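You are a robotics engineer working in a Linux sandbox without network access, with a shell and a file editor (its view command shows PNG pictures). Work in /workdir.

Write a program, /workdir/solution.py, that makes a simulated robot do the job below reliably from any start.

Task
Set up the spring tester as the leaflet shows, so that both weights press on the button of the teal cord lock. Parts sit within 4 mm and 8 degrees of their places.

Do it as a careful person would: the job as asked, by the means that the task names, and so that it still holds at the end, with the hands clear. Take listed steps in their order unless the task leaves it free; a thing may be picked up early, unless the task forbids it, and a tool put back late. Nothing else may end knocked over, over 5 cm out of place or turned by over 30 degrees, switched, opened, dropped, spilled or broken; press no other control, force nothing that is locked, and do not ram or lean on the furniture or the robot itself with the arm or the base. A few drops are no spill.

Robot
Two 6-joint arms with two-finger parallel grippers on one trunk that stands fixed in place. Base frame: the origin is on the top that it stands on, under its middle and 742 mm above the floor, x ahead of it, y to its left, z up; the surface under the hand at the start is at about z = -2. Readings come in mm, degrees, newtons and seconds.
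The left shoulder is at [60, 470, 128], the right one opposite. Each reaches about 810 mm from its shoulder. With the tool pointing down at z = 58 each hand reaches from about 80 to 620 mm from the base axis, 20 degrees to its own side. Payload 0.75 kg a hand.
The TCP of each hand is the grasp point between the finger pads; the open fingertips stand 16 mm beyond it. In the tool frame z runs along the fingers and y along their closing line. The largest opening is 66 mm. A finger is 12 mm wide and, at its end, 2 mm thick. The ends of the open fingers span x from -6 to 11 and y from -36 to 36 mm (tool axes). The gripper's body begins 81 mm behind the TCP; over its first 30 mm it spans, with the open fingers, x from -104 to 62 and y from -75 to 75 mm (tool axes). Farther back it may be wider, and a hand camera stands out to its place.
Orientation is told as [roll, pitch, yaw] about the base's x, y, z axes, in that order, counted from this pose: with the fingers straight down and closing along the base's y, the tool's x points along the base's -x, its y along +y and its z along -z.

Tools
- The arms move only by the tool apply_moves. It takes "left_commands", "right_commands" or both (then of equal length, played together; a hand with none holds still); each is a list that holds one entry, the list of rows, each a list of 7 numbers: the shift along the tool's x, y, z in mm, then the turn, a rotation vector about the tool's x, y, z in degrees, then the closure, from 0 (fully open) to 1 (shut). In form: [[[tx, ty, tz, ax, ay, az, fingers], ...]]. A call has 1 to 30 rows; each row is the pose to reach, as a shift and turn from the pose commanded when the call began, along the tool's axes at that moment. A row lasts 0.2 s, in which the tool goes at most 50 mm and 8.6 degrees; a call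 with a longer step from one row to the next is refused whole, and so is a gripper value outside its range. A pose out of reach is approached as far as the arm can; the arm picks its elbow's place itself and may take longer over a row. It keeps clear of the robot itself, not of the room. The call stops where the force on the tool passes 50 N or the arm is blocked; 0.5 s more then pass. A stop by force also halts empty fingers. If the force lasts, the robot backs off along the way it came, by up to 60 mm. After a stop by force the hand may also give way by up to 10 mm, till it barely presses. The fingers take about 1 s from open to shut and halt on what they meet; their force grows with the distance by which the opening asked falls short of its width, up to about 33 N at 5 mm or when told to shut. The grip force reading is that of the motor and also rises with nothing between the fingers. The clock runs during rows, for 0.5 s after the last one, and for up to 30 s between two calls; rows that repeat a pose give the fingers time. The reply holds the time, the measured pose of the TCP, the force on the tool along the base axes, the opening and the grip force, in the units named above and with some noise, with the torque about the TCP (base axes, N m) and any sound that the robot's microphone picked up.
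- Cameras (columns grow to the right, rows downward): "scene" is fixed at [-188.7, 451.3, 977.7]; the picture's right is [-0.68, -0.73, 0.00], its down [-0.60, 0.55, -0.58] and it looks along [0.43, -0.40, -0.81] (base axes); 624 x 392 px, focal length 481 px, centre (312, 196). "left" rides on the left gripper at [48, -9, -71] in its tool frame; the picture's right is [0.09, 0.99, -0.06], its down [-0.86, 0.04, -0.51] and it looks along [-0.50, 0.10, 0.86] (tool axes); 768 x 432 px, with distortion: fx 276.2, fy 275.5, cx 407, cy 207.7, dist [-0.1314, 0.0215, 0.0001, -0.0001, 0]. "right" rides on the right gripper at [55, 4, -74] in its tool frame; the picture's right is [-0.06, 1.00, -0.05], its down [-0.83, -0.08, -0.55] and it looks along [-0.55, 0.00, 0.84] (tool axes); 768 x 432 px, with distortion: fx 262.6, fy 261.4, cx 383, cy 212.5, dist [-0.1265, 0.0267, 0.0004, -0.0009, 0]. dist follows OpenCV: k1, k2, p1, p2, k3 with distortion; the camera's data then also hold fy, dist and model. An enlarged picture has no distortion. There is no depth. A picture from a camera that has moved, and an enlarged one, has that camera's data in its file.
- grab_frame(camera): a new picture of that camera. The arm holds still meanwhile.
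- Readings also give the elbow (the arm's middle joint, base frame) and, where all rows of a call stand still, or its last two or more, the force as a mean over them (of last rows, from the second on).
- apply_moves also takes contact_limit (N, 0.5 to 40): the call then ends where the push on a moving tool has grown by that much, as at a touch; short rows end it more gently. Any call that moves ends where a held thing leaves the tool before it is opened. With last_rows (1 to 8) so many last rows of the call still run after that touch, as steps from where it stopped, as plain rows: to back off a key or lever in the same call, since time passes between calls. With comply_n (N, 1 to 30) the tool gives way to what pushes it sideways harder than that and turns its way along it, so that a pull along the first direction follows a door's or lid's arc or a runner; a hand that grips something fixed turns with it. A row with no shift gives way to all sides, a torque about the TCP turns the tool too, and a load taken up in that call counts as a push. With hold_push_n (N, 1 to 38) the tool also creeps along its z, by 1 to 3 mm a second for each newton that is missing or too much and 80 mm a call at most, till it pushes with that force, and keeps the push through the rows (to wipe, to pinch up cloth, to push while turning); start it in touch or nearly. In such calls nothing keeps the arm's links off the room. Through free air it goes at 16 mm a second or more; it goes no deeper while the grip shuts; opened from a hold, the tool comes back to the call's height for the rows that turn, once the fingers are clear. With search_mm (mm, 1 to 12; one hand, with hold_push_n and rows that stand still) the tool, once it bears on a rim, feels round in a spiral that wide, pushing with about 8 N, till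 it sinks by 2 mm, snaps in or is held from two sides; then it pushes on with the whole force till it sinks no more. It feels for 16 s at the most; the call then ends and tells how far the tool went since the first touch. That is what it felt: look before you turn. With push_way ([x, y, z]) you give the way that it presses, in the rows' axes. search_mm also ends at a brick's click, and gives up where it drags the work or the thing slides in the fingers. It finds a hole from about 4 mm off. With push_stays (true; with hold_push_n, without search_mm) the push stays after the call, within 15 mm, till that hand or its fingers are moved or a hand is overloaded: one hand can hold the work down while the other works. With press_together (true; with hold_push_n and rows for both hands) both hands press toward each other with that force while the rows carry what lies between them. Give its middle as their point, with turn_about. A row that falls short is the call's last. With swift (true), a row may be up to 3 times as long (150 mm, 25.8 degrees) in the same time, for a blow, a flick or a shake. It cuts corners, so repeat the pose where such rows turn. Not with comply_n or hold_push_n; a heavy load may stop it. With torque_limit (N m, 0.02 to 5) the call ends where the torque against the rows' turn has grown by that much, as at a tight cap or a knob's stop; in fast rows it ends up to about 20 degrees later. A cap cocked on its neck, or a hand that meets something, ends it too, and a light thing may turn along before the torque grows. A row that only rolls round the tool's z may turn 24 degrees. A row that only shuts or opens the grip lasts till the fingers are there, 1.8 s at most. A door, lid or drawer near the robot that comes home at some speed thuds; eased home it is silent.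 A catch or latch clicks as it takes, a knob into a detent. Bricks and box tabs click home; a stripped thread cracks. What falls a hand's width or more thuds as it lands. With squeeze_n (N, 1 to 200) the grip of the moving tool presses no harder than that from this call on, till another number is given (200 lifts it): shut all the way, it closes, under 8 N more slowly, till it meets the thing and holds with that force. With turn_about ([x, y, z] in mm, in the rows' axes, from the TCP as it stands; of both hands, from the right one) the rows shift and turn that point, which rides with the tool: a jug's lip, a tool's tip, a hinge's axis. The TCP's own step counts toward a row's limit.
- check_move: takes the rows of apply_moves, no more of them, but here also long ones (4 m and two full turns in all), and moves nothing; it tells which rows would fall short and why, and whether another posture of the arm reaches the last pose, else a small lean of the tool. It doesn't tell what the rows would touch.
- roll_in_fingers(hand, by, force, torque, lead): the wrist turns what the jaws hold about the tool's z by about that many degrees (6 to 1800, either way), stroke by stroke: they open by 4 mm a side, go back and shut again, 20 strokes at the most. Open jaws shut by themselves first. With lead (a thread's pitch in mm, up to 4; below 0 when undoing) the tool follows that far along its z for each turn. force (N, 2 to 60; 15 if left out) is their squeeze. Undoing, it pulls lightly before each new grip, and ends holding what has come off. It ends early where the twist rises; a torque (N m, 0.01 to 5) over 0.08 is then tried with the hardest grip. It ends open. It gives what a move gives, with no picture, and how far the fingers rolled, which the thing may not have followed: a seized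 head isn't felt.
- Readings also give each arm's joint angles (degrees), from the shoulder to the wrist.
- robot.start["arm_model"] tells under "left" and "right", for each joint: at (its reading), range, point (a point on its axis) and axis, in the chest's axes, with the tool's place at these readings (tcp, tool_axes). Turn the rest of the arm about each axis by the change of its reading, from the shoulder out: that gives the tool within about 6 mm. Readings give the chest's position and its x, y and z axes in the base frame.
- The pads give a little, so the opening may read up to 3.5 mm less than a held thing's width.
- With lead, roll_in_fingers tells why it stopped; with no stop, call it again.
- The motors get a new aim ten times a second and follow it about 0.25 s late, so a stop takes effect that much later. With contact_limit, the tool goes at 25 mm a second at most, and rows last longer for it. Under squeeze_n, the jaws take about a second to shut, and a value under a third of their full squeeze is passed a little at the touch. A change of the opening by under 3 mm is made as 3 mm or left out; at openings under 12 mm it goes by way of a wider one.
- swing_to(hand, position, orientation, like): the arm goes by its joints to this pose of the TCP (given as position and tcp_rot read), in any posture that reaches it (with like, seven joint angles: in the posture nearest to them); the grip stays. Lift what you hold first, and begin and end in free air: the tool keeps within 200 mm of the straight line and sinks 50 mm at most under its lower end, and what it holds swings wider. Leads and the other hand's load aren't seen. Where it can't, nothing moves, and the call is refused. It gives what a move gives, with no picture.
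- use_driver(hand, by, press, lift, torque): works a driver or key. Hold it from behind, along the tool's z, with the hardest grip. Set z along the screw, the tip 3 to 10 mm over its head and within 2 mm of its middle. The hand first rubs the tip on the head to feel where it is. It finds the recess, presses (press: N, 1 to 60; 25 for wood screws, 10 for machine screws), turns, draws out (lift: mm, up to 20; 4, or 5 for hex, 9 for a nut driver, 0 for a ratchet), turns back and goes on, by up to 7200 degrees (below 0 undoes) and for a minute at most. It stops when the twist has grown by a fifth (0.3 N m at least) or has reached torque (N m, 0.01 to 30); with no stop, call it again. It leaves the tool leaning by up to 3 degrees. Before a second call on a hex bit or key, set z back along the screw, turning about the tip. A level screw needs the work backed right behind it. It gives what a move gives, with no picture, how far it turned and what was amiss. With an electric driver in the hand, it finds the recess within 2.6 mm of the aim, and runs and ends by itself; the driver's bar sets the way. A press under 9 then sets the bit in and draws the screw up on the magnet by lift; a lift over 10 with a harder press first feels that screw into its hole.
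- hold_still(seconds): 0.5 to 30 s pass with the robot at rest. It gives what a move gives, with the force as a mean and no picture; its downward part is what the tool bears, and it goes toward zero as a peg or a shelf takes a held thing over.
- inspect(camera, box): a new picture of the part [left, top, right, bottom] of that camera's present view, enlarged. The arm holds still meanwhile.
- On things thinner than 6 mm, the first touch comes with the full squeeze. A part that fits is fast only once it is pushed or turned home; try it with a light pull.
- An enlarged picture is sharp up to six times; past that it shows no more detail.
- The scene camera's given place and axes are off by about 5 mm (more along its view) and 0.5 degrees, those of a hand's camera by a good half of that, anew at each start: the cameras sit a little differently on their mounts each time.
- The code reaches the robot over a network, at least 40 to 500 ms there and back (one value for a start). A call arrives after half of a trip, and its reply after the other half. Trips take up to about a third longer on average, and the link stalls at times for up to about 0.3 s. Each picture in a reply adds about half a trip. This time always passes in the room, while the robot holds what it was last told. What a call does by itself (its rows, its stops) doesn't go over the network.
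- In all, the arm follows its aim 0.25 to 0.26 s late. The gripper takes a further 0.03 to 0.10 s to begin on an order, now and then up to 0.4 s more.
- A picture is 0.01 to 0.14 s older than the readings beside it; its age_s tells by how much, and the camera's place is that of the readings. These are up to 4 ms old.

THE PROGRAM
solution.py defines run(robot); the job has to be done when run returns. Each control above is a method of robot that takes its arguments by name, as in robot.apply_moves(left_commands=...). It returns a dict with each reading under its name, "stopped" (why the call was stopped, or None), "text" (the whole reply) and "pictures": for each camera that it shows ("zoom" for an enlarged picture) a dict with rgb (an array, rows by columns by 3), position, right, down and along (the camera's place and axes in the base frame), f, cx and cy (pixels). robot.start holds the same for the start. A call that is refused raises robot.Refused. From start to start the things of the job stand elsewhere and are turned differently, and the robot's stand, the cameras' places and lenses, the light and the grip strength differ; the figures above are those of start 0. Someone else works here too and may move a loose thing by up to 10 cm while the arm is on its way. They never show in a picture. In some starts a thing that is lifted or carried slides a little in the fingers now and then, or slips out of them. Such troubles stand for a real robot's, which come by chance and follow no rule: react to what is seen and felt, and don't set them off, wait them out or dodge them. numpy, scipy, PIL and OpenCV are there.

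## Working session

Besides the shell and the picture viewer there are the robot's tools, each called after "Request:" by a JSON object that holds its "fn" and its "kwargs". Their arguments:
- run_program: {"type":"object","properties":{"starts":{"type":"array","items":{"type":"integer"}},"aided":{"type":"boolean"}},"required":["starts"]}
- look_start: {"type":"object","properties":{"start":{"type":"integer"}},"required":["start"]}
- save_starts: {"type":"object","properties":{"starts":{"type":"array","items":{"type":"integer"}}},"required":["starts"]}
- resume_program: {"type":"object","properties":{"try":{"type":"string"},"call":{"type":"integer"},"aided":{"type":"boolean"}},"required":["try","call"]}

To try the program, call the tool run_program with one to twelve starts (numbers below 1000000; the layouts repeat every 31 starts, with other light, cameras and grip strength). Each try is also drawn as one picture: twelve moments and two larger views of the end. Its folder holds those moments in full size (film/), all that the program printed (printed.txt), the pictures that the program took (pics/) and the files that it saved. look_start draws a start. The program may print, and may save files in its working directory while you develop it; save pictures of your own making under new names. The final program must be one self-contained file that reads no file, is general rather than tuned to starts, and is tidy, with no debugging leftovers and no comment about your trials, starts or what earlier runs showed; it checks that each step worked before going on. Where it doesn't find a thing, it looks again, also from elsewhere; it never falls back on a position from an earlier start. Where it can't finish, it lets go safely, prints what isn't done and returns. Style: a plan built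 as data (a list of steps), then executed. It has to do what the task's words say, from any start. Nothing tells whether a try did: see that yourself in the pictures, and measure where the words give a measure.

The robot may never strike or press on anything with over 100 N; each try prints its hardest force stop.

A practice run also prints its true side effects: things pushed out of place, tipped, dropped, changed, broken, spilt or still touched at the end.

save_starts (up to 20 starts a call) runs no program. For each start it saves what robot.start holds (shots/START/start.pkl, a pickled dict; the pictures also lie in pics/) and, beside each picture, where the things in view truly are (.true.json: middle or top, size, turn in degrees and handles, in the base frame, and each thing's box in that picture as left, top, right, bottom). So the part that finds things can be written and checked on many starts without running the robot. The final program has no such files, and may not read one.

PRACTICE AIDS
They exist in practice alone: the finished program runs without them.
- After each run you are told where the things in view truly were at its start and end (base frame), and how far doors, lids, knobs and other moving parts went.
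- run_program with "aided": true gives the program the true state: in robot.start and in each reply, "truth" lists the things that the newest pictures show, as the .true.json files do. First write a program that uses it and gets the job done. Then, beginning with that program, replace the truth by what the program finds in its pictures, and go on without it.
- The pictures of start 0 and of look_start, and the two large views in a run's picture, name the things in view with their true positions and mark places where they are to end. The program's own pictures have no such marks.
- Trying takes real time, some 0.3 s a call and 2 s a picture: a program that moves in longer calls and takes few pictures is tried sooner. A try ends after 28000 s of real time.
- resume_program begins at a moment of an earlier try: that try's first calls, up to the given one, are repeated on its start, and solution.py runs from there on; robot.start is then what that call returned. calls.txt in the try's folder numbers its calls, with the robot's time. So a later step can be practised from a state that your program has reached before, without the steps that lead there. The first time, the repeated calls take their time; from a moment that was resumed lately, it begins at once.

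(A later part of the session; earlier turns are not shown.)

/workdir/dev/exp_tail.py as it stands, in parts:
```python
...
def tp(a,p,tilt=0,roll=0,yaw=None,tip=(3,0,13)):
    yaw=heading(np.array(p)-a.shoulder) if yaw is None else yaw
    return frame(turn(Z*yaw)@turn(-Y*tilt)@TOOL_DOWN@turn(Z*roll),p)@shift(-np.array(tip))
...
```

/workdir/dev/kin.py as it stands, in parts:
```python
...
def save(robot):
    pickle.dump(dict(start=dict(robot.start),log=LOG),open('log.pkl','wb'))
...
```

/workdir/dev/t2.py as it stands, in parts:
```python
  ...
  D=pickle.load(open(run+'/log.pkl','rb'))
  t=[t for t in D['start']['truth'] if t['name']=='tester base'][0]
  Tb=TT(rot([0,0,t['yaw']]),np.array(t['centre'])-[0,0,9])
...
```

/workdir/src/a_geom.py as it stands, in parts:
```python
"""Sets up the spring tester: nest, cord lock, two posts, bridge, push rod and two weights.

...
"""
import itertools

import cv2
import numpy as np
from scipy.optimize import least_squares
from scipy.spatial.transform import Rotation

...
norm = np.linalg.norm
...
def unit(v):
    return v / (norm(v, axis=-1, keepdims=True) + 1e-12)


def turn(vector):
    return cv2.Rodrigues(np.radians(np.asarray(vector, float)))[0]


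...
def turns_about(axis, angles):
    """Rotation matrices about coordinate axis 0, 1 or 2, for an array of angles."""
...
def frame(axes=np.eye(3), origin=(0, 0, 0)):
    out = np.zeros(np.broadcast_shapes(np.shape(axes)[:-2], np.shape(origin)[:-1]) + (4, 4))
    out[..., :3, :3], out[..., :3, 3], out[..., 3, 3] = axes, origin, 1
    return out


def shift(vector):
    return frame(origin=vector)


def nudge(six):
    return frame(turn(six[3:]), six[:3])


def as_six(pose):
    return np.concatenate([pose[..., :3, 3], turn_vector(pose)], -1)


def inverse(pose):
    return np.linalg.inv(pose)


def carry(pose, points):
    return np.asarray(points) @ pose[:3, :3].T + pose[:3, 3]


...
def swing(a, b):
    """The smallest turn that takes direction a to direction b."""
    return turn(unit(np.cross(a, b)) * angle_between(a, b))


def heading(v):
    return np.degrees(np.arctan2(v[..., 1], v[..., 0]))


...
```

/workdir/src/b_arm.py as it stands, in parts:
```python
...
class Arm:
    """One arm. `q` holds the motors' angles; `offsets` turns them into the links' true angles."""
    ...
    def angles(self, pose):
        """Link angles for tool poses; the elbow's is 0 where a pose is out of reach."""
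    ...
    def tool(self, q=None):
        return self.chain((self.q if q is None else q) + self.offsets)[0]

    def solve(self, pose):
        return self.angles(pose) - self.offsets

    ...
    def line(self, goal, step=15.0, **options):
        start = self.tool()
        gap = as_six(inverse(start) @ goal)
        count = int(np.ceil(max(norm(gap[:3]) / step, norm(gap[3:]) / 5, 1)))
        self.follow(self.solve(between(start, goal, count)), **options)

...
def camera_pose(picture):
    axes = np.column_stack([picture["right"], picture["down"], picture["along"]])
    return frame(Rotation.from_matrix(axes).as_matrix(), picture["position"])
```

View /workdir/v/a.png

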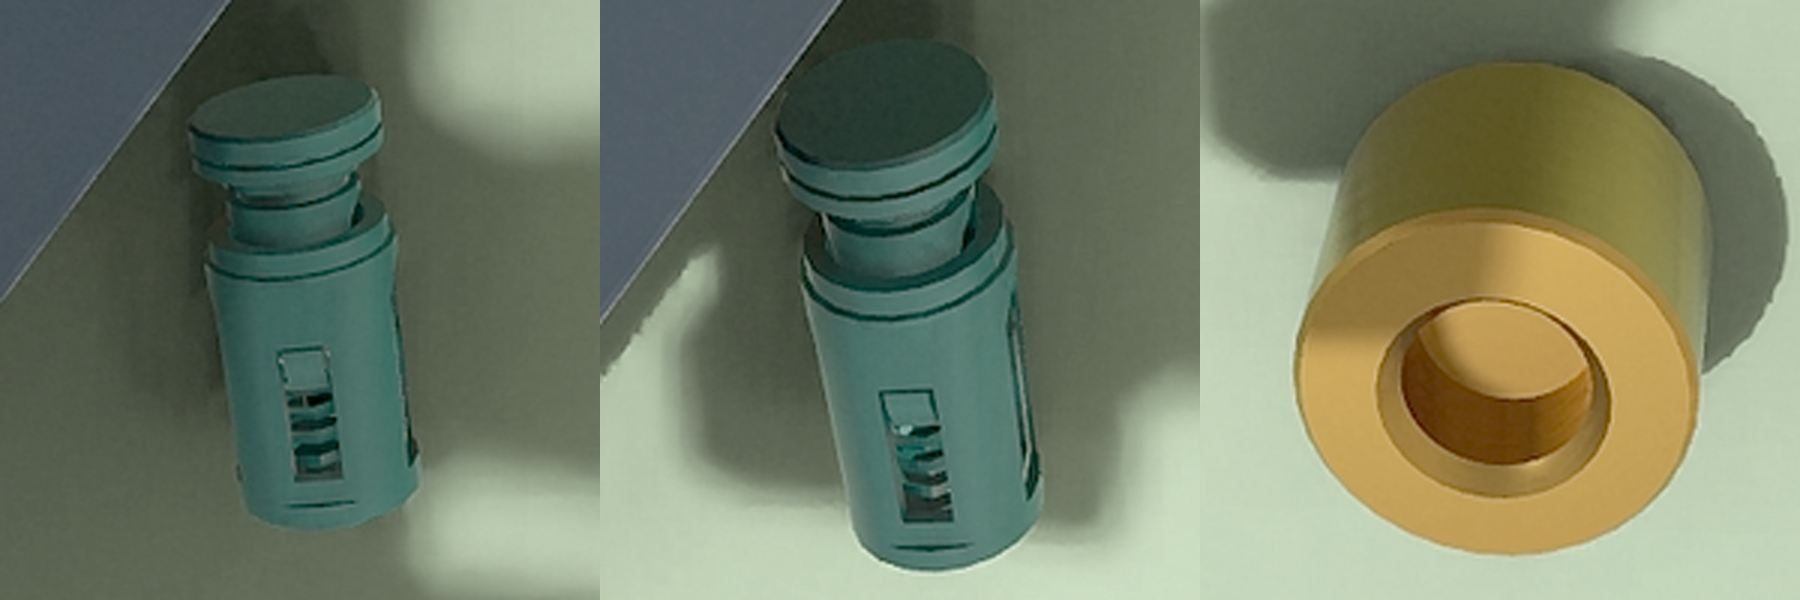

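```bash
cd /workdir && cat > src/c_shapes.py <<'E'
# ---------------------------------------------------------------- shapes


class Shape:
    """Convex pieces, which hide and bump, and the edges that a picture shows.

    Edges are `lines` (two ends), `rings` (x, y, z, radius, depth under z) round upright axes, and
    the outlines of `sleeves` (radius, foot, top) round the z axis.
    """

    def __init__(self, pieces, lines=(), rings=(), sleeves=()):
        self.faces = [np.unique(ConvexHull(piece).equations.round(5), axis=0) for piece in pieces]
        self.lines, self.rings, self.sleeves = list(lines), rings, sleeves
        self.corners = np.vstack(pieces)
        self.middle = (self.corners.min(0) + self.corners.max(0)) / 2
        self.radius = norm(self.corners - self.middle, axis=1).max()
        self.height = self.corners[:, 2].max()

    def gap(self, points):
        return np.min([(points @ face[:, :3].T + face[:, 3]).max(-1) for face in self.faces], 0)

    def hides(self, points, eye):
        hidden = np.zeros(len(points), bool)
        for face in self.faces:
            near, far = points @ face[:, :3].T + face[:, 3] + 0.15, face[:, :3] @ eye + face[:, 3] + 0.15
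            crossing = near / (near - far + 1e-9)
            hidden |= np.where(near >= far, crossing, 0).max(1) < np.where(near < far, crossing, 1).min(1)
        return hidden

    def edges(self, eye, spacing):
        """Points on the edges, their directions, and the points whose being in sight counts for them."""
        lines, rows = list(self.lines), []
        for radius, foot, top in self.sleeves:
            aside = np.degrees(np.arccos(radius / max(norm(eye[:2]), radius)))
            for rim in radius * turns_about(2, heading(eye) + np.array([aside, -aside]))[..., 0]:
                lines.append((rim + foot * Z, rim + top * Z))
        for a, b in np.array(lines, float):
            count = int(norm(np.cross(b - a, unit(eye - a))) / spacing + 0.5)
            points = a + np.outer(np.arange(count) + 0.5, b - a) / max(count, 1)
            rows.append(np.hstack([points, 0 * points + unit(b - a), points]))
        for x, y, z, radius, depth in self.rings:
            axes = turns_about(2, np.linspace(0, 360, int(6.3 * radius / spacing) + 2, endpoint=False))
            points = (x, y, z) + radius * axes[..., 0]
            rows.append(np.hstack([points - depth * Z, axes[..., 1], points]))
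        return np.split(np.vstack(rows), 3, axis=1)


def box(xs, ys, zs):
    return np.array(list(itertools.product(xs, ys, zs)), float)


def rectangle(xs, ys, z):
    corners = box(xs, ys, [z])[[0, 1, 3, 2, 0]]
    return list(zip(corners, corners[1:]))


def hole(x, y, z, radius, chamfer=1.0):
    return [(x, y, z, radius, chamfer), (x, y, z, radius + chamfer, 0)]


def drum(*levels):
    """Corners of a round piece with a (radius, z) at each level."""
    spokes = turns_about(2, np.arange(0, 360, 15.0))[..., 0]
    return np.vstack([radius * spokes + z * Z for radius, z in levels])


def block(length, width, height, rings=(), marks=()):
    xs, ys = (-length / 2, length / 2), (-width / 2, width / 2)
    uprights = list(zip(box(xs, ys, [0]), box(xs, ys, [height])))
    return Shape([box(xs, ys, (0, height))], [*rectangle(xs, ys, 0), *rectangle(xs, ys, height), *uprights, *marks], rings)


def turned(*sections, rings=()):
    """A stack of cylinders, each (radius, foot, top, chamfer at the foot, chamfer at the top)."""
    levels = [{(r - low, foot), (r, foot + low), (r, top - high), (r - high, top)} for r, foot, top, low, high in sections]
    rims = [(0, 0, z, radius, 0) for level in levels for radius, z in sorted(level)]
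    return Shape([drum(*level) for level in levels], (), [*rims, *rings],
                 [(r, foot + low, top - high) for r, foot, top, low, high in sections])


BASE = block(130, 80, 18, hole(-42, 0, 18, 4.2) + hole(0, 0, 18, 12.2) + hole(42, 0, 18, 4.2),
             rectangle((-35, 35), (-35.5, -22.5), 18))
RACK = block(124, 100, 22)
BRIDGE = block(108, 22, 14, hole(-42, 0, 14, 4.2) + hole(0, 0, 14, 4.2) + hole(42, 0, 14, 4.2))
NEST = turned((12, 0, 16, 0.8, 0.6), rings=hole(0, 0, 16, 5.8, 1.2))
LOCK = turned((5.3, 0, 16, 0, 0), (3.4, 16, 21, 0, 0), (5.3, 21, 24, 0, 0))
POST = turned((4, 0, 9.5, 1, 0), (7, 9.5, 49.5, 0, 0), (4, 49.5, 59, 0, 1))
ROD = turned((4, 0, 36, 1, 0), (22, 36, 41, 0, 0), (5.5, 41, 91, 0, 1.5))
WEIGHT = turned((22, 0, 18, 0, 0), rings=hole(0, 0, 18, 6))


def finger_shape(opening):
    """Both fingers in the tool's frame, drawn a little too large."""
    blade = np.vstack([box((-3.5, 9.5), (-1, 3.5), [17.5]), box((-30, 30), (7, 36), [-57])])
    mount = box((-30, 30), (7, 90), (-75, -45))
    return Shape([(piece + Y * opening / 2) * (1, side, 1) for piece in (blade, mount) for side in (1, -1)])


E
cat > src/d_vision.py <<'E'
# ---------------------------------------------------------------- seeing

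Sighting = namedtuple("Sighting", "pose score certainty")


class View:
    """An undistorted picture, its camera's pose, and the (shape, pose) pairs that may be in the way."""

    def __init__(self, picture, camera, blockers=()):
        self.camera, self.blockers = camera, list(blockers)
        self.focal, self.centre = picture["f"], np.array([picture["cx"], picture["cy"]]) - 0.5
        self.image = cv2.GaussianBlur(np.array(picture["rgb"], np.float32), (0, 0), 0.8)
        self.size = np.array(self.image.shape[1::-1])

    @cached_property
    def tones(self):
        """Colour and, counting less because of shadows, brightness, as logarithms."""
        logs = np.log(self.image + 15)
        return 1.4 * logs - 1.15 * logs.mean(2, keepdims=True)

    @cached_property
    def grain(self):
        """For each pixel, how surely an edge runs there and its direction, as a doubled angle."""
        smooth = cv2.GaussianBlur(self.tones, (0, 0), 1.0)
        slope = (cv2.Sobel(smooth, -1, 1, 0) + 1j * cv2.Sobel(smooth, -1, 0, 1)) / 4
        power = (abs(slope) ** 2).sum(2)
        return (slope ** 2).sum(2) / (0.5 * power + 0.5 * cv2.dilate(power, np.ones((5, 5))) + 4 * np.median(power) + 2e-4)

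    def project(self, points):
        local = carry(inverse(self.camera), points)
        return local[..., :2] / np.maximum(local[..., 2:], 1e-3) * self.focal + self.centre

    def ground(self, pixels, z):
        """Where the pixels' rays meet a level."""
        rays = np.insert((np.asarray(pixels, float) - self.centre) / self.focal, 2, 1, axis=-1) @ self.camera[:3, :3].T
        return self.camera[:3, 3] + rays * (z - self.camera[2, 3]) / np.minimum(rays[..., 2:], -1e-3)

    def shows(self, points, blockers=()):
        pixels = self.project(points)
        shown = ((pixels > 3) & (pixels < self.size - 4)).all(1)
        for shape, pose in [*self.blockers, *blockers]:
            back = inverse(pose)
            shown[shown] = ~shape.hides(carry(back, points[shown]), carry(back, self.camera[:3, 3]))
        return shown

    def at(self, layer, pixels):
        columns, rows = np.moveaxis(np.clip(pixels + 0.5, 0, self.size - 1).astype(int), -1, 0)
        return layer[rows, columns]

    def outline(self, shape, pose, blockers):
        """The edge points in sight, their normals in the picture, and what share of all edges they are."""
        eye = carry(inverse(pose), self.camera[:3, 3])
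        points, ways, probes = shape.edges(eye, max(2.5 * norm(eye - shape.middle) / self.focal, shape.radius / 35))
        facing = ~shape.hides(probes, eye)
        shown = facing & self.shows(carry(pose, probes), blockers)
        along = unit(self.project(carry(pose, points + 0.01 * ways)) - self.project(carry(pose, points)))
        return points[shown], along[shown, ::-1] * (1, -1), shown.sum() / facing.sum()

    def agreement(self, pixels, normals):
        return (self.at(self.grain, pixels) * (normals[:, 0] - 1j * normals[:, 1]) ** 2).real

    def crossings(self, pixels, normals, reach):
        """Along each normal, the distances to the four clearest edges and their weights."""
        steps = np.arange(-reach - 2, reach + 3.0)
        spots = (pixels[:, None] + steps[:, None] * normals[:, None]).astype(np.float32)
        aside = (normals[:, None, ::-1] * (1.5, -1.5)).astype(np.float32)
        sharp, clear = (norm(strip[:, 2:] - strip[:, :-2], axis=2) for strip in (
            sum(cv2.remap(layer, spots + k * aside, None, cv2.INTER_LINEAR, borderMode=cv2.BORDER_REPLICATE)
                for k in (-1, 0, 1)) / 3 for layer in (self.image, self.tones)))
        before, peak, after = sharp[:, :-2], sharp[:, 1:-1], sharp[:, 2:]
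        is_peak = (peak > before) & (peak >= after)
        distance = steps[2:-2] + is_peak * 0.5 * (before - after) / (before - 2 * peak + after - 1e-6)
        weight = is_peak * clear[:, 1:-1] ** 2 / (clear[:, 1:-1] ** 2 + 0.05 ** 2)
        best = np.argsort(-weight, axis=1)[:, :4]
        return np.take_along_axis(distance, best, 1), np.take_along_axis(weight, best, 1)

    def locate(self, shape, pose, pivot, doubt, blockers=()):
        """Fits a shape's edges to the picture. `doubt` is how far it may be shifted and turned in `pivot`'s axes."""
        doubt, held = np.array(doubt, float), inverse(pivot) @ pose
        unseen = Sighting(pose, 0.0, np.zeros((6, 6)))

        def placed(change):
            return pivot @ nudge(change * doubt) @ held

        def flow(change, points):
            pixels = self.project(carry(placed(change), points))
            moved = [self.project(carry(placed(change + step), points)) for step in np.eye(6) * 1e-3]
            return pixels, np.stack(moved - pixels, -1) * 1e3

        points, normals, _ = self.outline(shape, pose, blockers)
        if len(points) < 12:
            return unseen
        pixels, motion = flow(np.zeros(6), points)
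        drift = motion.mean(0)
        spread = drift @ drift.T + np.eye(2)
        reach = np.minimum(3 * np.sqrt(np.diag(spread)), 90)
        slides = box(*[np.arange(-r, r, max(1.0, r / 45)) for r in reach], [0])[:, :2]
        changes = slides @ inverse(spread) @ drift
        few = slice(None, None, len(points) // 200 + 1)
        merit = self.agreement(pixels[few] + slides[:, None], normals[few]).mean(1) - 0.01 * (changes ** 2).sum(1)
        change = changes[merit.argmax()]
        noise = max(0.3, 0.15 * self.focal / norm(carry(pose, shape.middle) - self.camera[:3, 3]))
        for width in (6.0, 3.0, 1.5):
            points, normals, share = self.outline(shape, placed(change), blockers)
            if len(points) < 12:
                return unseen
            pixels, motion = flow(change, points)
            slopes, first = (motion * normals[..., None]).sum(1), change
            distance, weight = self.crossings(pixels, normals, int(2 * width))
            for blur in width * np.array([1, 0.8, 0.65, 0.5, 0.45, 0.4]):
                pull = weight * np.exp(-0.5 * ((distance - (slopes @ (change - first))[:, None]) / blur) ** 2)
                wanted = (pull * distance).sum(1) / (pull.sum(1) + 1e-9) + slopes @ first
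                trust = pull.sum(1) / (pull.sum(1) + 0.15) * min(1, 30 / len(points)) / (noise ** 2 + (blur / 3) ** 2)
                certainty = slopes.T @ (slopes * trust[:, None])
                change = np.linalg.solve(certainty + np.eye(6), slopes.T @ (trust * wanted))
        match = self.agreement(self.project(carry(placed(change), points)), normals).mean()
        return Sighting(placed(change), match * min(1, share / 0.25) - 0.002 * change @ change,
                        certainty / np.outer(doubt, doubt))


E
python3 - <<'E'
s=open('/workdir/src/a_geom.py').read()
s=s.replace("import itertools\n","import itertools\nfrom collections import namedtuple\nfrom functools import cached_property\n").replace("from scipy.spatial.transform","from scipy.spatial import ConvexHull\nfrom scipy.spatial.transform")
open('/workdir/src/a_geom.py','w').write(s)
E
cat > dev/lib.py <<'E'
import glob,pickle,json,sys,time
for _f in sorted(glob.glob('/workdir/src/*.py')): exec(compile(open(_f).read(),_f,'exec'))
np.set_printoptions(suppress=True,precision=2,linewidth=200)
from PIL import Image
def sv(name,ims,cols=1,scale=1):
    h=max(i.shape[0] for i in ims);w=max(i.shape[1] for i in ims)
    M=np.zeros((h*((len(ims)+cols-1)//cols),w*cols,3),np.uint8)
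    for k,i in enumerate(ims):M[k//cols*h:k//cols*h+i.shape[0],k%cols*w:k%cols*w+i.shape[1]]=i
    if scale!=1:M=cv2.resize(M,None,fx=scale,fy=scale,interpolation=cv2.INTER_AREA)
    Image.fromarray(M).save(name)
def crop(v,shape,pose,size=400,txt='',blockers=(),gamma=.65,dots=True):
    c=v.project(carry(pose,shape.corners));m=(c.min(0)+c.max(0))/2;h=min((c.max(0)-c.min(0)).max()*.58+3,450)
    k=size/2/h;M=np.array([[k,0,size/2-k*m[0]],[0,k,size/2-k*m[1]]])
    im=cv2.warpAffine((255*(v.image/255)**gamma).astype('u1'),M,(size,size),flags=cv2.INTER_CUBIC)
    if dots:
        p,n,_=v.outline(shape,pose,blockers)
        for u in (v.project(carry(pose,p))-m)*k+size/2: cv2.circle(im,tuple(np.round(u*16).astype(int).tolist()),10,(255,0,255),-1,cv2.LINE_AA,4)
    cv2.putText(im,txt,(3,14),0,.45,(255,255,0),1,cv2.LINE_AA)
    return im
SH={'tester base':BASE,'brass nest':NEST,'cord lock':LOCK,'tester post':POST,'guide bridge':BRIDGE,'push rod':ROD,'ring weight':WEIGHT,'tester rack':RACK}
def true_pose(x,truth=()):
    sh=SH[x['name']]
    if x['name']=='cord lock':
        b=[t for t in truth if t['name']=='teal lock button']
        ax=-unit(np.array(b[0]['axis'])) if b else -turn(Z*x['yaw'])[:,0]
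        return frame(swing(Z,ax),np.array(x['centre'])-8*ax)
    return frame(turn(Z*x['yaw']),np.array(x['centre'])-sh.middle[2]*Z)
def level(shape,pose): return shift(carry(pose,shape.middle))
E
cat > dev/t11.py <<'E'
exec(open('/workdir/dev/lib.py').read())
L=pickle.load(open('runs/008_start1/log.pkl','rb'))
ims=[]
for i,name in [(0,'tester post'),(4,'tester post'),(6,'tester post'),(7,'tester post'),(8,'push rod'),(11,'push rod'),(12,'brass nest'),(16,'ring weight'),(18,'ring weight'),(10,'guide bridge'),(2,'tester base'),(15,'brass nest')]:
    l=L[i];v=View(l['pic'],l['cam'],[(finger_shape(o),T) for T,o in l['tools'].values()])
    tip=l['tools']['left'][0][:3,3]
    x=min([x for x in l['truth'] if x['name']==name],key=lambda x:norm(x['centre']-tip));P=true_pose(x);sh=SH[name]
    t=time.time();s=v.locate(sh,P,level(sh,P),(3,3,2,1,1,3));t=time.time()-t
    print(i,name,round(s.score,2),as_six(inverse(level(sh,P))@s.pose@inverse(P)@level(sh,P)),round(t,3))
    ims.append(crop(v,sh,s.pose))
sv('v/a.png',ims,4)
E
python3 dev/t11.py
```

```text
0 tester post 0.67 [-3.43  0.63 -0.89  0.25 -0.47 -0.  ] 0.126
4 tester post 0.6 [-2.82  0.79 -0.98  0.35 -0.37 -0.  ] 0.061
6 tester post 0.65 [-0.12 -1.43 -1.77  0.27  0.29  0.  ] 0.054
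7 tester post 0.42 [-1.17 -2.76 -0.7   0.4   0.45  0.01] 0.054
8 push rod 0.78 [-3.03  2.1  -0.71  0.32 -0.72 -0.01] 0.059
11 push rod 0.66 [-1.02 -2.5  -1.07  0.06  0.01  0.  ] 0.052
12 brass nest 0.72 [-2.11 -1.27 -1.23  0.05 -0.38  0.  ] 0.073
16 ring weight 0.73 [ 0.6   2.47 -0.8   0.1  -0.8   0.01] 0.071
18 ring weight 0.65 [-0.29 -1.35 -2.03  0.17 -0.89 -0.  ] 0.069
10 guide bridge 0.79 [-0.72  1.46 -1.23  0.34  0.13  0.59] 0.049
2 tester base 0.78 [-0.68 -0.96 -1.38  0.19  0.23  1.04] 0.047
15 brass nest 0.53 [-0.77 -1.86 -0.3   0.27 -0.74 -0.02] 0.053
```

View /workdir/v/a.png

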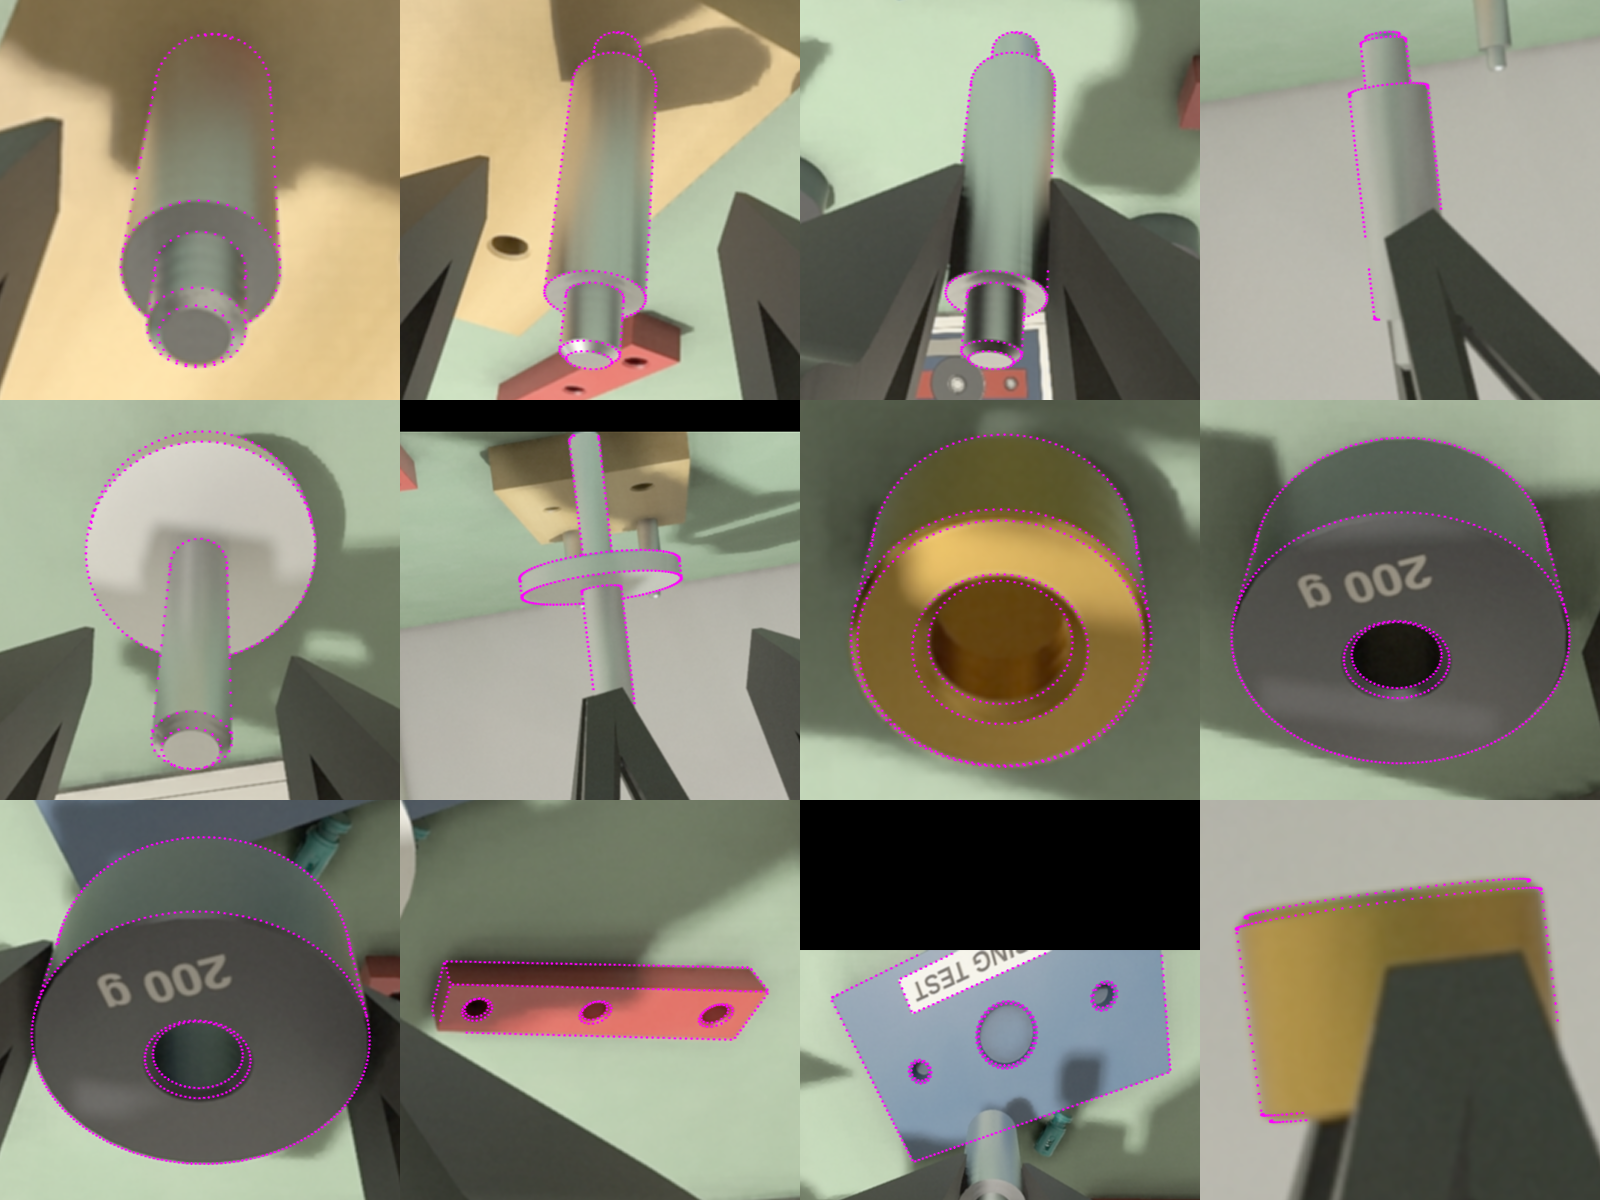

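```bash
cd /workdir && cat > dev/t12.py <<'E'
exec(open('/workdir/dev/lib.py').read())
from scipy.optimize import minimize
L=pickle.load(open('runs/008_start1/log.pkl','rb'))
def data(ids,name):
    out=[]
    for i in ids:
        l=L[i];v=View(l['pic'],l['cam'],[(finger_shape(o),T) for T,o in l['tools'].values()])
        tip=l['tools']['left'][0][:3,3]
        x=min([x for x in l['truth'] if x['name']==name],key=lambda x:norm(x['centre']-tip));P=true_pose(x,l['truth']);sh=SH[name]
        out.append((v,v.locate(sh,P,level(sh,P),(3,3,2,1,1,3)).pose))
    return out
class R: start=pickle.load(open('shots/1/start.pkl','rb'))
A=Arm(R,'left');A.offsets=np.array([2.51,-0.44,0.22,-5.1,1.38,2.21]);A.mount=A.mount@nudge(np.array([.3,-1,2.2,-.23,.07,.08]))
def old(n,P,sh):
    j=json.load(open(f'runs/004_start1/pics/{n:03d}_zoom.json'));j['rgb']=np.array(Image.open(f'runs/004_start1/pics/{n:03d}_zoom.png').convert('RGB'))
    v=View(j,A.tool(A.angles(camera_pose(j)@inverse(A.told_mount)))@A.mount)
    return v,v.locate(sh,P,level(sh,P),(3,3,2,1,1,5)).pose
def sharp(v,sh,P):
    P=v.locate(sh,P,level(sh,P),(1,1,2,1,1,2)).pose
    p,n,_=v.outline(sh,P,());d,w=v.crossings(v.project(carry(P,p)),n,4)
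    return (w*np.exp(-.5*(d/.8)**2)).max(1).mean()
def scan(name,D,mk,x):
    x=np.array(x,float);f=lambda x:np.mean([sharp(v,mk(*x),P) for v,P in D]);b=f(x);b0=b
    for st in(.4,.2,.1):
        for i in range(len(x)):
            for s in(1,-1):
                while 1:
                    y=x.copy();y[i]+=s*st;c=f(y) if y[i]>=0 else 0
                    if c>b:x,b=y,c
                    else:break
    print(name,x,round(b0,3),round(b,3));return [crop(v,mk(*x),v.locate(mk(*x),P,level(mk(*x),P),(1,1,2,1,1,2)).pose) for v,P in D]
T=L[2]['truth'];tp=lambda n:true_pose([x for x in T if x['name']==n][0],T)
ax=-np.array([.74,-.67,0]);LP=frame(swing(Z,ax),np.array([289,91,1])-8*ax)
ims=scan('lock',[old(n,LP,LOCK) for n in(14,17,10)],lambda r,h,n,a,b,R:turned((r,0,h,0,0),(n,h,a,0,0),(R,a,b,0,0)),[5.3,16,3.4,21,24,5.3])
scan('post',data([0,2,4,5,6,3,7],'tester post'),lambda a,b,c,r:turned((r,0,a,c,0),(7,a,b,0,0),(r,b,59,0,c)),[9.5,49.5,1,4])
scan('rod',data([8,9,10,11],'push rod'),lambda a,b,c,r,q:turned((q,0,a,1,0),(22,a,b,0,0),(r,b,91,0,c)),[36,41,1.5,5.5,4])
ims+=scan('nest',data([12,14,15],'brass nest')+[old(29,shift((156,240,-5)),NEST)],lambda a,b,r,c,d:turned((12,0,16,a,b),rings=hole(0,0,16,r,c)+[(0,0,16,r,d)]),[.8,.6,5.8,1.2,10])[-1:]
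scan('weight',data([16,17,18],'ring weight'),lambda r,c:turned((22,0,18,0,0),rings=hole(0,0,18,r,c)),[6,1])
scan('bridge',[old(23,tp('guide bridge'),BRIDGE)]+data([10,6],'guide bridge'),lambda r,m,c:block(108,22,14,hole(-42,0,14,r,c)+hole(0,0,14,m,c)+hole(42,0,14,r,c)),[4.2,4.2,1])
scan('base',[old(n,tp('tester base'),BASE) for n in(7,10)]+data([2,14],'tester base'),lambda d,c,c2:block(130,80,18,hole(-42,0,18,4.2,c)+hole(0,0,18,12.2,c2)+hole(42,0,18,4.2,c)+[(0,0,18,12.2,d)],rectangle((-35,35),(-35.5,-22.5),18)),[4.5,1,1])
sv('v/a.png',ims,4)
E
time python3 dev/t12.py
```

```text
lock [ 5.5 15.6  3.4 21.  24.   5.2] 0.56 0.613
post [ 9.6 49.5  1.2  4. ] 0.639 0.672
rod [36.5 41.   1.8  5.5  4.1] 0.694 0.739
nest [ 1.   0.5  5.7  1.3 10.4] 0.678 0.721
weight [6.1 0.7] 0.607 0.632
bridge [4.3 4.1 0.6] 0.803 0.82
base [6. 1. 1.] 0.742 0.758
real	0m16.941s
user	0m16.920s
sys	0m0.224s
```

View /workdir/v/a.png

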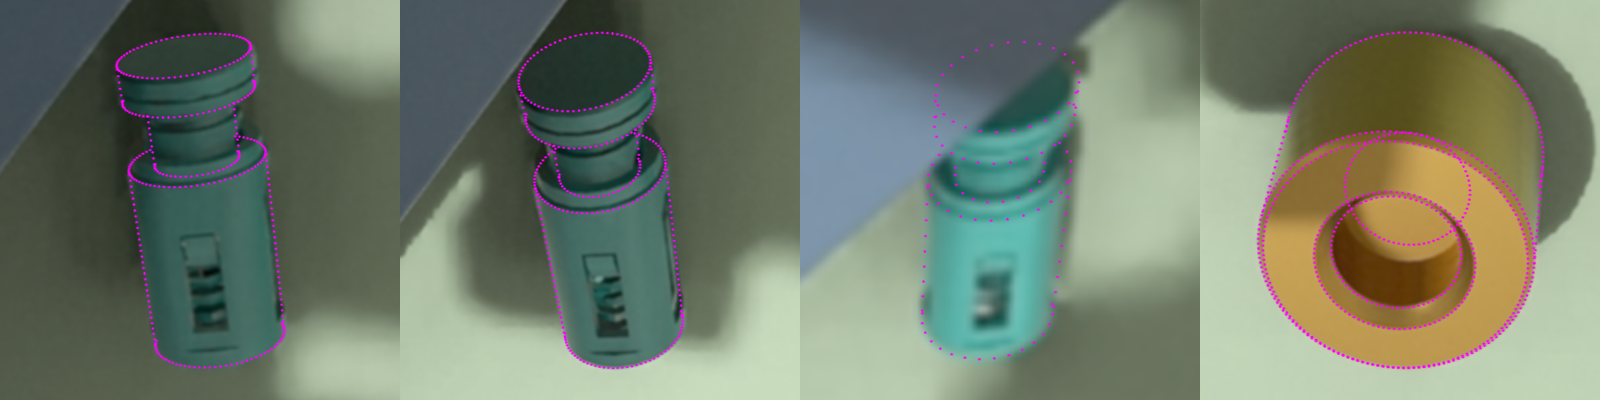

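```bash
cd /workdir && python3 - <<'E'
s=open('src/c_shapes.py').read()
a=s.index("BRIDGE = ");b=s.index("\n\ndef finger_shape")
s=s[:a]+'''BRIDGE = block(108, 22, 14, hole(-42, 0, 14, 4.3, 0.6) + hole(0, 0, 14, 4.2, 0.6) + hole(42, 0, 14, 4.3, 0.6))
NEST = turned((12, 0, 16, 1, 0.5), rings=hole(0, 0, 16, 5.7, 1.3))
LOCK = turned((5.45, 0, 15.7, 0, 0), (3.4, 15.7, 21, 0, 0), (5.25, 21, 24, 0, 0))
POST = turned((4, 0, 9.5, 1.2, 0), (7, 9.5, 49.5, 0, 0), (4, 49.5, 59, 0, 1.2))
ROD = turned((4, 0, 36.3, 1, 0), (22, 36.3, 41, 0, 0), (5.5, 41, 91, 0, 1.8))
WEIGHT = turned((22, 0, 18, 0, 0), rings=hole(0, 0, 18, 6, 0.8))
'''+s[b:]
open('src/c_shapes.py','w').write(s)
E
cat > dev/t13.py <<'E'
exec(open('/workdir/dev/lib.py').read())
SP=np.array([1.5,.5,.5,4,1.5,1.7,2.5,2.5,2.5,.25,.25,.25])
def calibrate(arms,S,base):
    def apply(x):
        for arm,part in zip(arms,x[:24].reshape(2,12)*SP): arm.offsets=part[:6];arm.mount=arm.told_mount@nudge(part[6:])
        return frame(turn(Z*x[27]),x[24:27])
    def mis(x):
        b=inverse(apply(x));return np.concatenate([x[:24]]+[w@as_six(b@a.tool(q)@a.mount@s) for a,q,s,w in S])
    r=least_squares(mis,np.r_[np.zeros(24),base[:3,3],heading(base[:3,0])],loss='soft_l1',f_scale=2)
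    return apply(r.x),r
out={}
for n in (0,2,3,5,6,9,10):
    d=pickle.load(open(f'runs/010_start{n}/log.pkl','rb'))
    class R: start=d['start']
    arms={s:Arm(R,s) for s in('left','right')}
    T={}
    for l in d['log']:
        for x in l['truth']:T[x['name'],tuple(np.round(np.array(x.get('centre',(0,)))/9))]=x
    T=list(T.values());B=true_pose([x for x in T if x['name']=='tester base'][0])
    S=[];sc=[]
    for l in d['log']:
        a=arms[l['side']];t=a.tool(l['q']);v=View(l['pic'],t@a.mount,[(finger_shape(66),t)])
        s=v.locate(BASE,B,B,(20,20,12,3,3,5));s=v.locate(BASE,s.pose,s.pose,(8,8,12,3,3,5))
        sh=v.outline(BASE,s.pose,())[2]
        if s.score:sc.append(f'{s.score:.2f}/{sh:.1f}')
        if s.score>.5 and sh>.6:S.append((a,l['q'],inverse(v.camera)@s.pose,np.linalg.cholesky(inverse(inverse(s.certainty)+np.diag([.16]*3+[.06]*3))).T))
    b,r=calibrate(list(arms.values()),S,B)
    print(n,' '.join(sc),len(S),as_six(inverse(B)@b),np.sqrt((r.fun[24:]**2).mean()).round(2))
    out[n]=dict(T=T,views=[(l['pic'],arms[l['side']].tool(l['q']),arms[l['side']].mount,l['side'],l['box']) for l in d['log']],z=b[2,3])
pickle.dump(out,open('dev/survey.pkl','wb'))
E
time python3 dev/t13.py
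```

```text
0 0.78/1.0 0.79/1.0 0.76/0.4 0.82/0.4 0.74/1.0 0.45/0.1 0.82/1.0 0.75/1.0 0.78/1.0 0.78/0.4 0.79/0.4 0.79/1.0 0.80/1.0 8 [ 0.28  6.68 -6.27  0.    0.   -0.49] 0.75
2 0.72/0.9 0.78/0.9 0.66/0.7 0.69/0.7 0.15/0.1 0.72/1.0 0.79/0.9 0.45/0.1 0.76/0.6 0.79/0.6 0.71/0.9 0.79/0.9 0.23/0.1 0.21/0.1 0.76/1.0 0.80/1.0 0.80/0.6 13 [ -1.37  -2.17 -15.53   0.     0.     0.73] 1.44
3 0.69/0.8 0.79/0.8 0.65/0.7 0.80/0.7 0.06/0.0 0.72/1.0 0.22/0.1 0.80/1.0 0.75/1.0 0.73/1.0 0.74/0.9 0.71/0.9 0.65/0.2 0.78/0.2 0.75/1.0 0.77/1.0 12 [ 3.16 -2.17 -2.9   0.    0.    0.39] 1.87
5 0.77/1.0 0.79/1.0 0.76/0.6 0.72/0.7 0.79/1.0 0.83/1.0 0.71/1.0 0.78/0.2 0.77/0.6 0.76/0.9 0.79/0.9 0.77/0.5 0.80/0.5 0.78/1.0 0.81/0.7 0.80/1.0 0.54/0.9 0.82/0.5 0.65/0.7 14 [-1.8  -1.37 -5.76  0.    0.   -0.65] 1.06
6 0.76/0.8 0.81/0.8 0.76/0.5 0.79/0.5 0.76/1.0 0.78/1.0 0.80/1.0 0.81/1.0 0.82/0.9 0.82/0.3 0.84/0.3 0.77/1.0 0.77/0.9 0.79/1.0 10 [-1.4   0.76  2.61  0.    0.    0.4 ] 0.63
9 0.75/0.3 0.76/0.3 0.71/1.0 0.74/1.0 0.43/0.1 0.56/0.2 0.76/0.7 0.80/0.7 0.81/0.6 0.72/0.8 0.74/0.8 0.52/0.2 0.55/0.2 0.70/0.2 0.77/1.0 0.79/1.0 0.80/0.3 0.81/0.3 0.80/0.6 0.81/0.6 0.81/0.6 0.69/1.0 0.77/1.0 0.75/1.0 13 [ 7.8  -0.14  0.36  0.    0.    0.06] 0.79
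10 0.69/0.3 0.68/0.7 0.75/0.7 0.73/0.9 0.78/0.9 0.25/0.1 0.80/1.0 0.82/1.0 0.66/1.0 0.51/0.2 0.74/0.2 0.37/1.0 0.38/1.0 0.73/0.5 0.22/0.6 0.79/1.0 0.78/1.0 0.64/0.5 0.69/0.4 9 [-2.75 -1.12 -8.17  0.    0.    1.79] 0.87
real	0m15.269s
user	0m14.487s
sys	0m0.932s
```

```bash
cd /workdir && cat > dev/t14.py <<'E'
exec(open('/workdir/dev/lib.py').read())
D=pickle.load(open('dev/survey.pkl','rb'))
COL={'tester base':(0,80,255),'brass nest':(255,220,0),'cord lock':(0,255,255),'tester post':(255,0,255),'guide bridge':(255,0,0),'push rod':(255,255,255),'ring weight':(130,130,130),'tester rack':(200,120,40)}
im=np.zeros((700,900,3),'u1');im2=np.zeros((700,700,3),'u1');res={}
def chroma(v):
    L=np.log(v.image+6);return np.dstack([L[...,0]-L[...,1],L[...,2]-L[...,1],L[...,1]])
for g in np.arange(-2,2.1,.25):
    cv2.line(im,(int(350+g*280),0),(int(350+g*280),700),(40,40,40));cv2.line(im,(0,int(260-g*280)),(900,int(260-g*280)),(40,40,40))
    cv2.line(im2,(int(200+g*1000),0),(int(200+g*1000),700),(40,40,40));cv2.line(im2,(0,int(200-g*200)),(900,int(200-g*200)),(40,40,40))
for n,d in D.items():
    tabs={}
    for pic,t,m,side,bx in d['views']:
        v=View(pic,t@m,[(finger_shape(66),t)]);C=chroma(v)
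        G=box(np.arange(60,380,10),np.arange(-300,400,10),[d['z']]);c=v.at(C,v.project(G[v.shows(G)]))
        if len(c)<50:continue
        tab=np.median(c,0);tab[2]=np.percentile(c[:,2],70);tabs.setdefault(side,[]).append(tab)
        if bx[3]==432:continue
        P=G[v.shows(G)];far=np.min([norm(P[:,:2]-x['centre'][:2],axis=1) for x in d['T'] if 'centre' in x]+[norm(P[:,:2],axis=1),norm(P[:,:2]-(100,400),axis=1)-30],0)>100
        for q in (c[far]-tab)[::6]:
            cv2.circle(im,(int(350+q[0]*280),int(260-q[1]*280)),0,(0,200,0),-1);cv2.circle(im2,(int(200+q[0]*1000),int(200-q[2]*200)),1,(0,200,0),-1)
        for x in d['T']:
            if x['name'] not in SH:continue
            sh=SH[x['name']];P=true_pose(x,d['T']);P[2,3]+=d['z']+5
            s=v.locate(sh,P,level(sh,P),(6,6,5,1,1,3))
            if v.outline(sh,s.pose,())[2]<.9:continue
            res.setdefault(x['name'],[]).append(s.score)
            if s.score<.4 or sh is POST:continue
            k=np.zeros(v.image.shape[:2],'u1');top=sh.corners if sh is LOCK else sh.corners[abs(sh.corners[:,2]-(41 if sh is ROD else sh.height))<.1]
            cv2.fillConvexPoly(k,cv2.convexHull(v.project(carry(s.pose,top)).astype(int)),1);k=cv2.erode(k,np.ones((3,3)))
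            c=C[k>0]-tab
            for q in c[np.random.randint(len(c),size=10)]:
                cv2.circle(im,(int(350+q[0]*280),int(260-q[1]*280)),1,COL[x['name']],-1)
                if sh in(ROD,WEIGHT):cv2.circle(im2,(int(200+q[0]*1000),int(200-q[2]*200)),1,COL[x['name']],-1)
    print(n,{s:(np.mean(t,0),np.std(t,0)) for s,t in tabs.items()})
for k,r in res.items():print(k,np.percentile(r,[0,5,25,50,90]))
sv('v/a.png',[im,im2],2)
E
time python3 dev/t14.py
```

```text
0 {'left': (array([-0.16, -0.1 ,  5.34], dtype=float32), array([0.03, 0.  , 0.06], dtype=float32)), 'right': (array([-0.16, -0.15,  5.32], dtype=float32), array([0.  , 0.  , 0.05], dtype=float32))}
2 {'left': (array([-0.17, -0.07,  5.04], dtype=float32), array([0.  , 0.  , 0.05], dtype=float32)), 'right': (array([-0.12, -0.1 ,  5.23], dtype=float32), array([0.  , 0.  , 0.05], dtype=float32))}
3 {'left': (array([-0.19, -0.1 ,  5.35], dtype=float32), array([0.01, 0.  , 0.04], dtype=float32)), 'right': (array([-0.18, -0.12,  5.32], dtype=float32), array([0.  , 0.  , 0.03], dtype=float32))}
5 {'left': (array([-0.16, -0.16,  5.43], dtype=float32), array([0.  , 0.  , 0.05], dtype=float32)), 'right': (array([-0.2 , -0.15,  5.51], dtype=float32), array([0.  , 0.01, 0.04], dtype=float32))}
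6 {'left': (array([-0.14, -0.15,  5.21], dtype=float32), array([0.  , 0.  , 0.06], dtype=float32)), 'right': (array([-0.18, -0.14,  5.24], dtype=float32), array([0.  , 0.  , 0.07], dtype=float32))}
9 {'left': (array([-0.15, -0.14,  5.13], dtype=float32), array([0.  , 0.  , 0.07], dtype=float32)), 'right': (array([-0.1 , -0.17,  5.15], dtype=float32), array([0.  , 0.  , 0.04], dtype=float32))}
10 {'left': (array([-0.1 , -0.29,  5.23], dtype=float32), array([0.  , 0.  , 0.05], dtype=float32)), 'right': (array([-0.14, -0.25,  5.29], dtype=float32), array([0.  , 0.  , 0.04], dtype=float32))}
tester base [0.73 0.74 0.77 0.79 0.82]
ring weight [0.65 0.7  0.75 0.76 0.8 ]
brass nest [0.6  0.66 0.68 0.7  0.74]
cord lock [-0.    0.19  0.26  0.3   0.4 ]
tester post [0.26 0.32 0.44 0.5  0.58]
push rod [0.62 0.64 0.68 0.73 0.81]
tester rack [0.57 0.6  0.75 0.83 0.88]
guide bridge [0.6  0.63 0.65 0.69 0.79]
real	0m14.186s
user	0m13.955s
sys	0m0.376s
```

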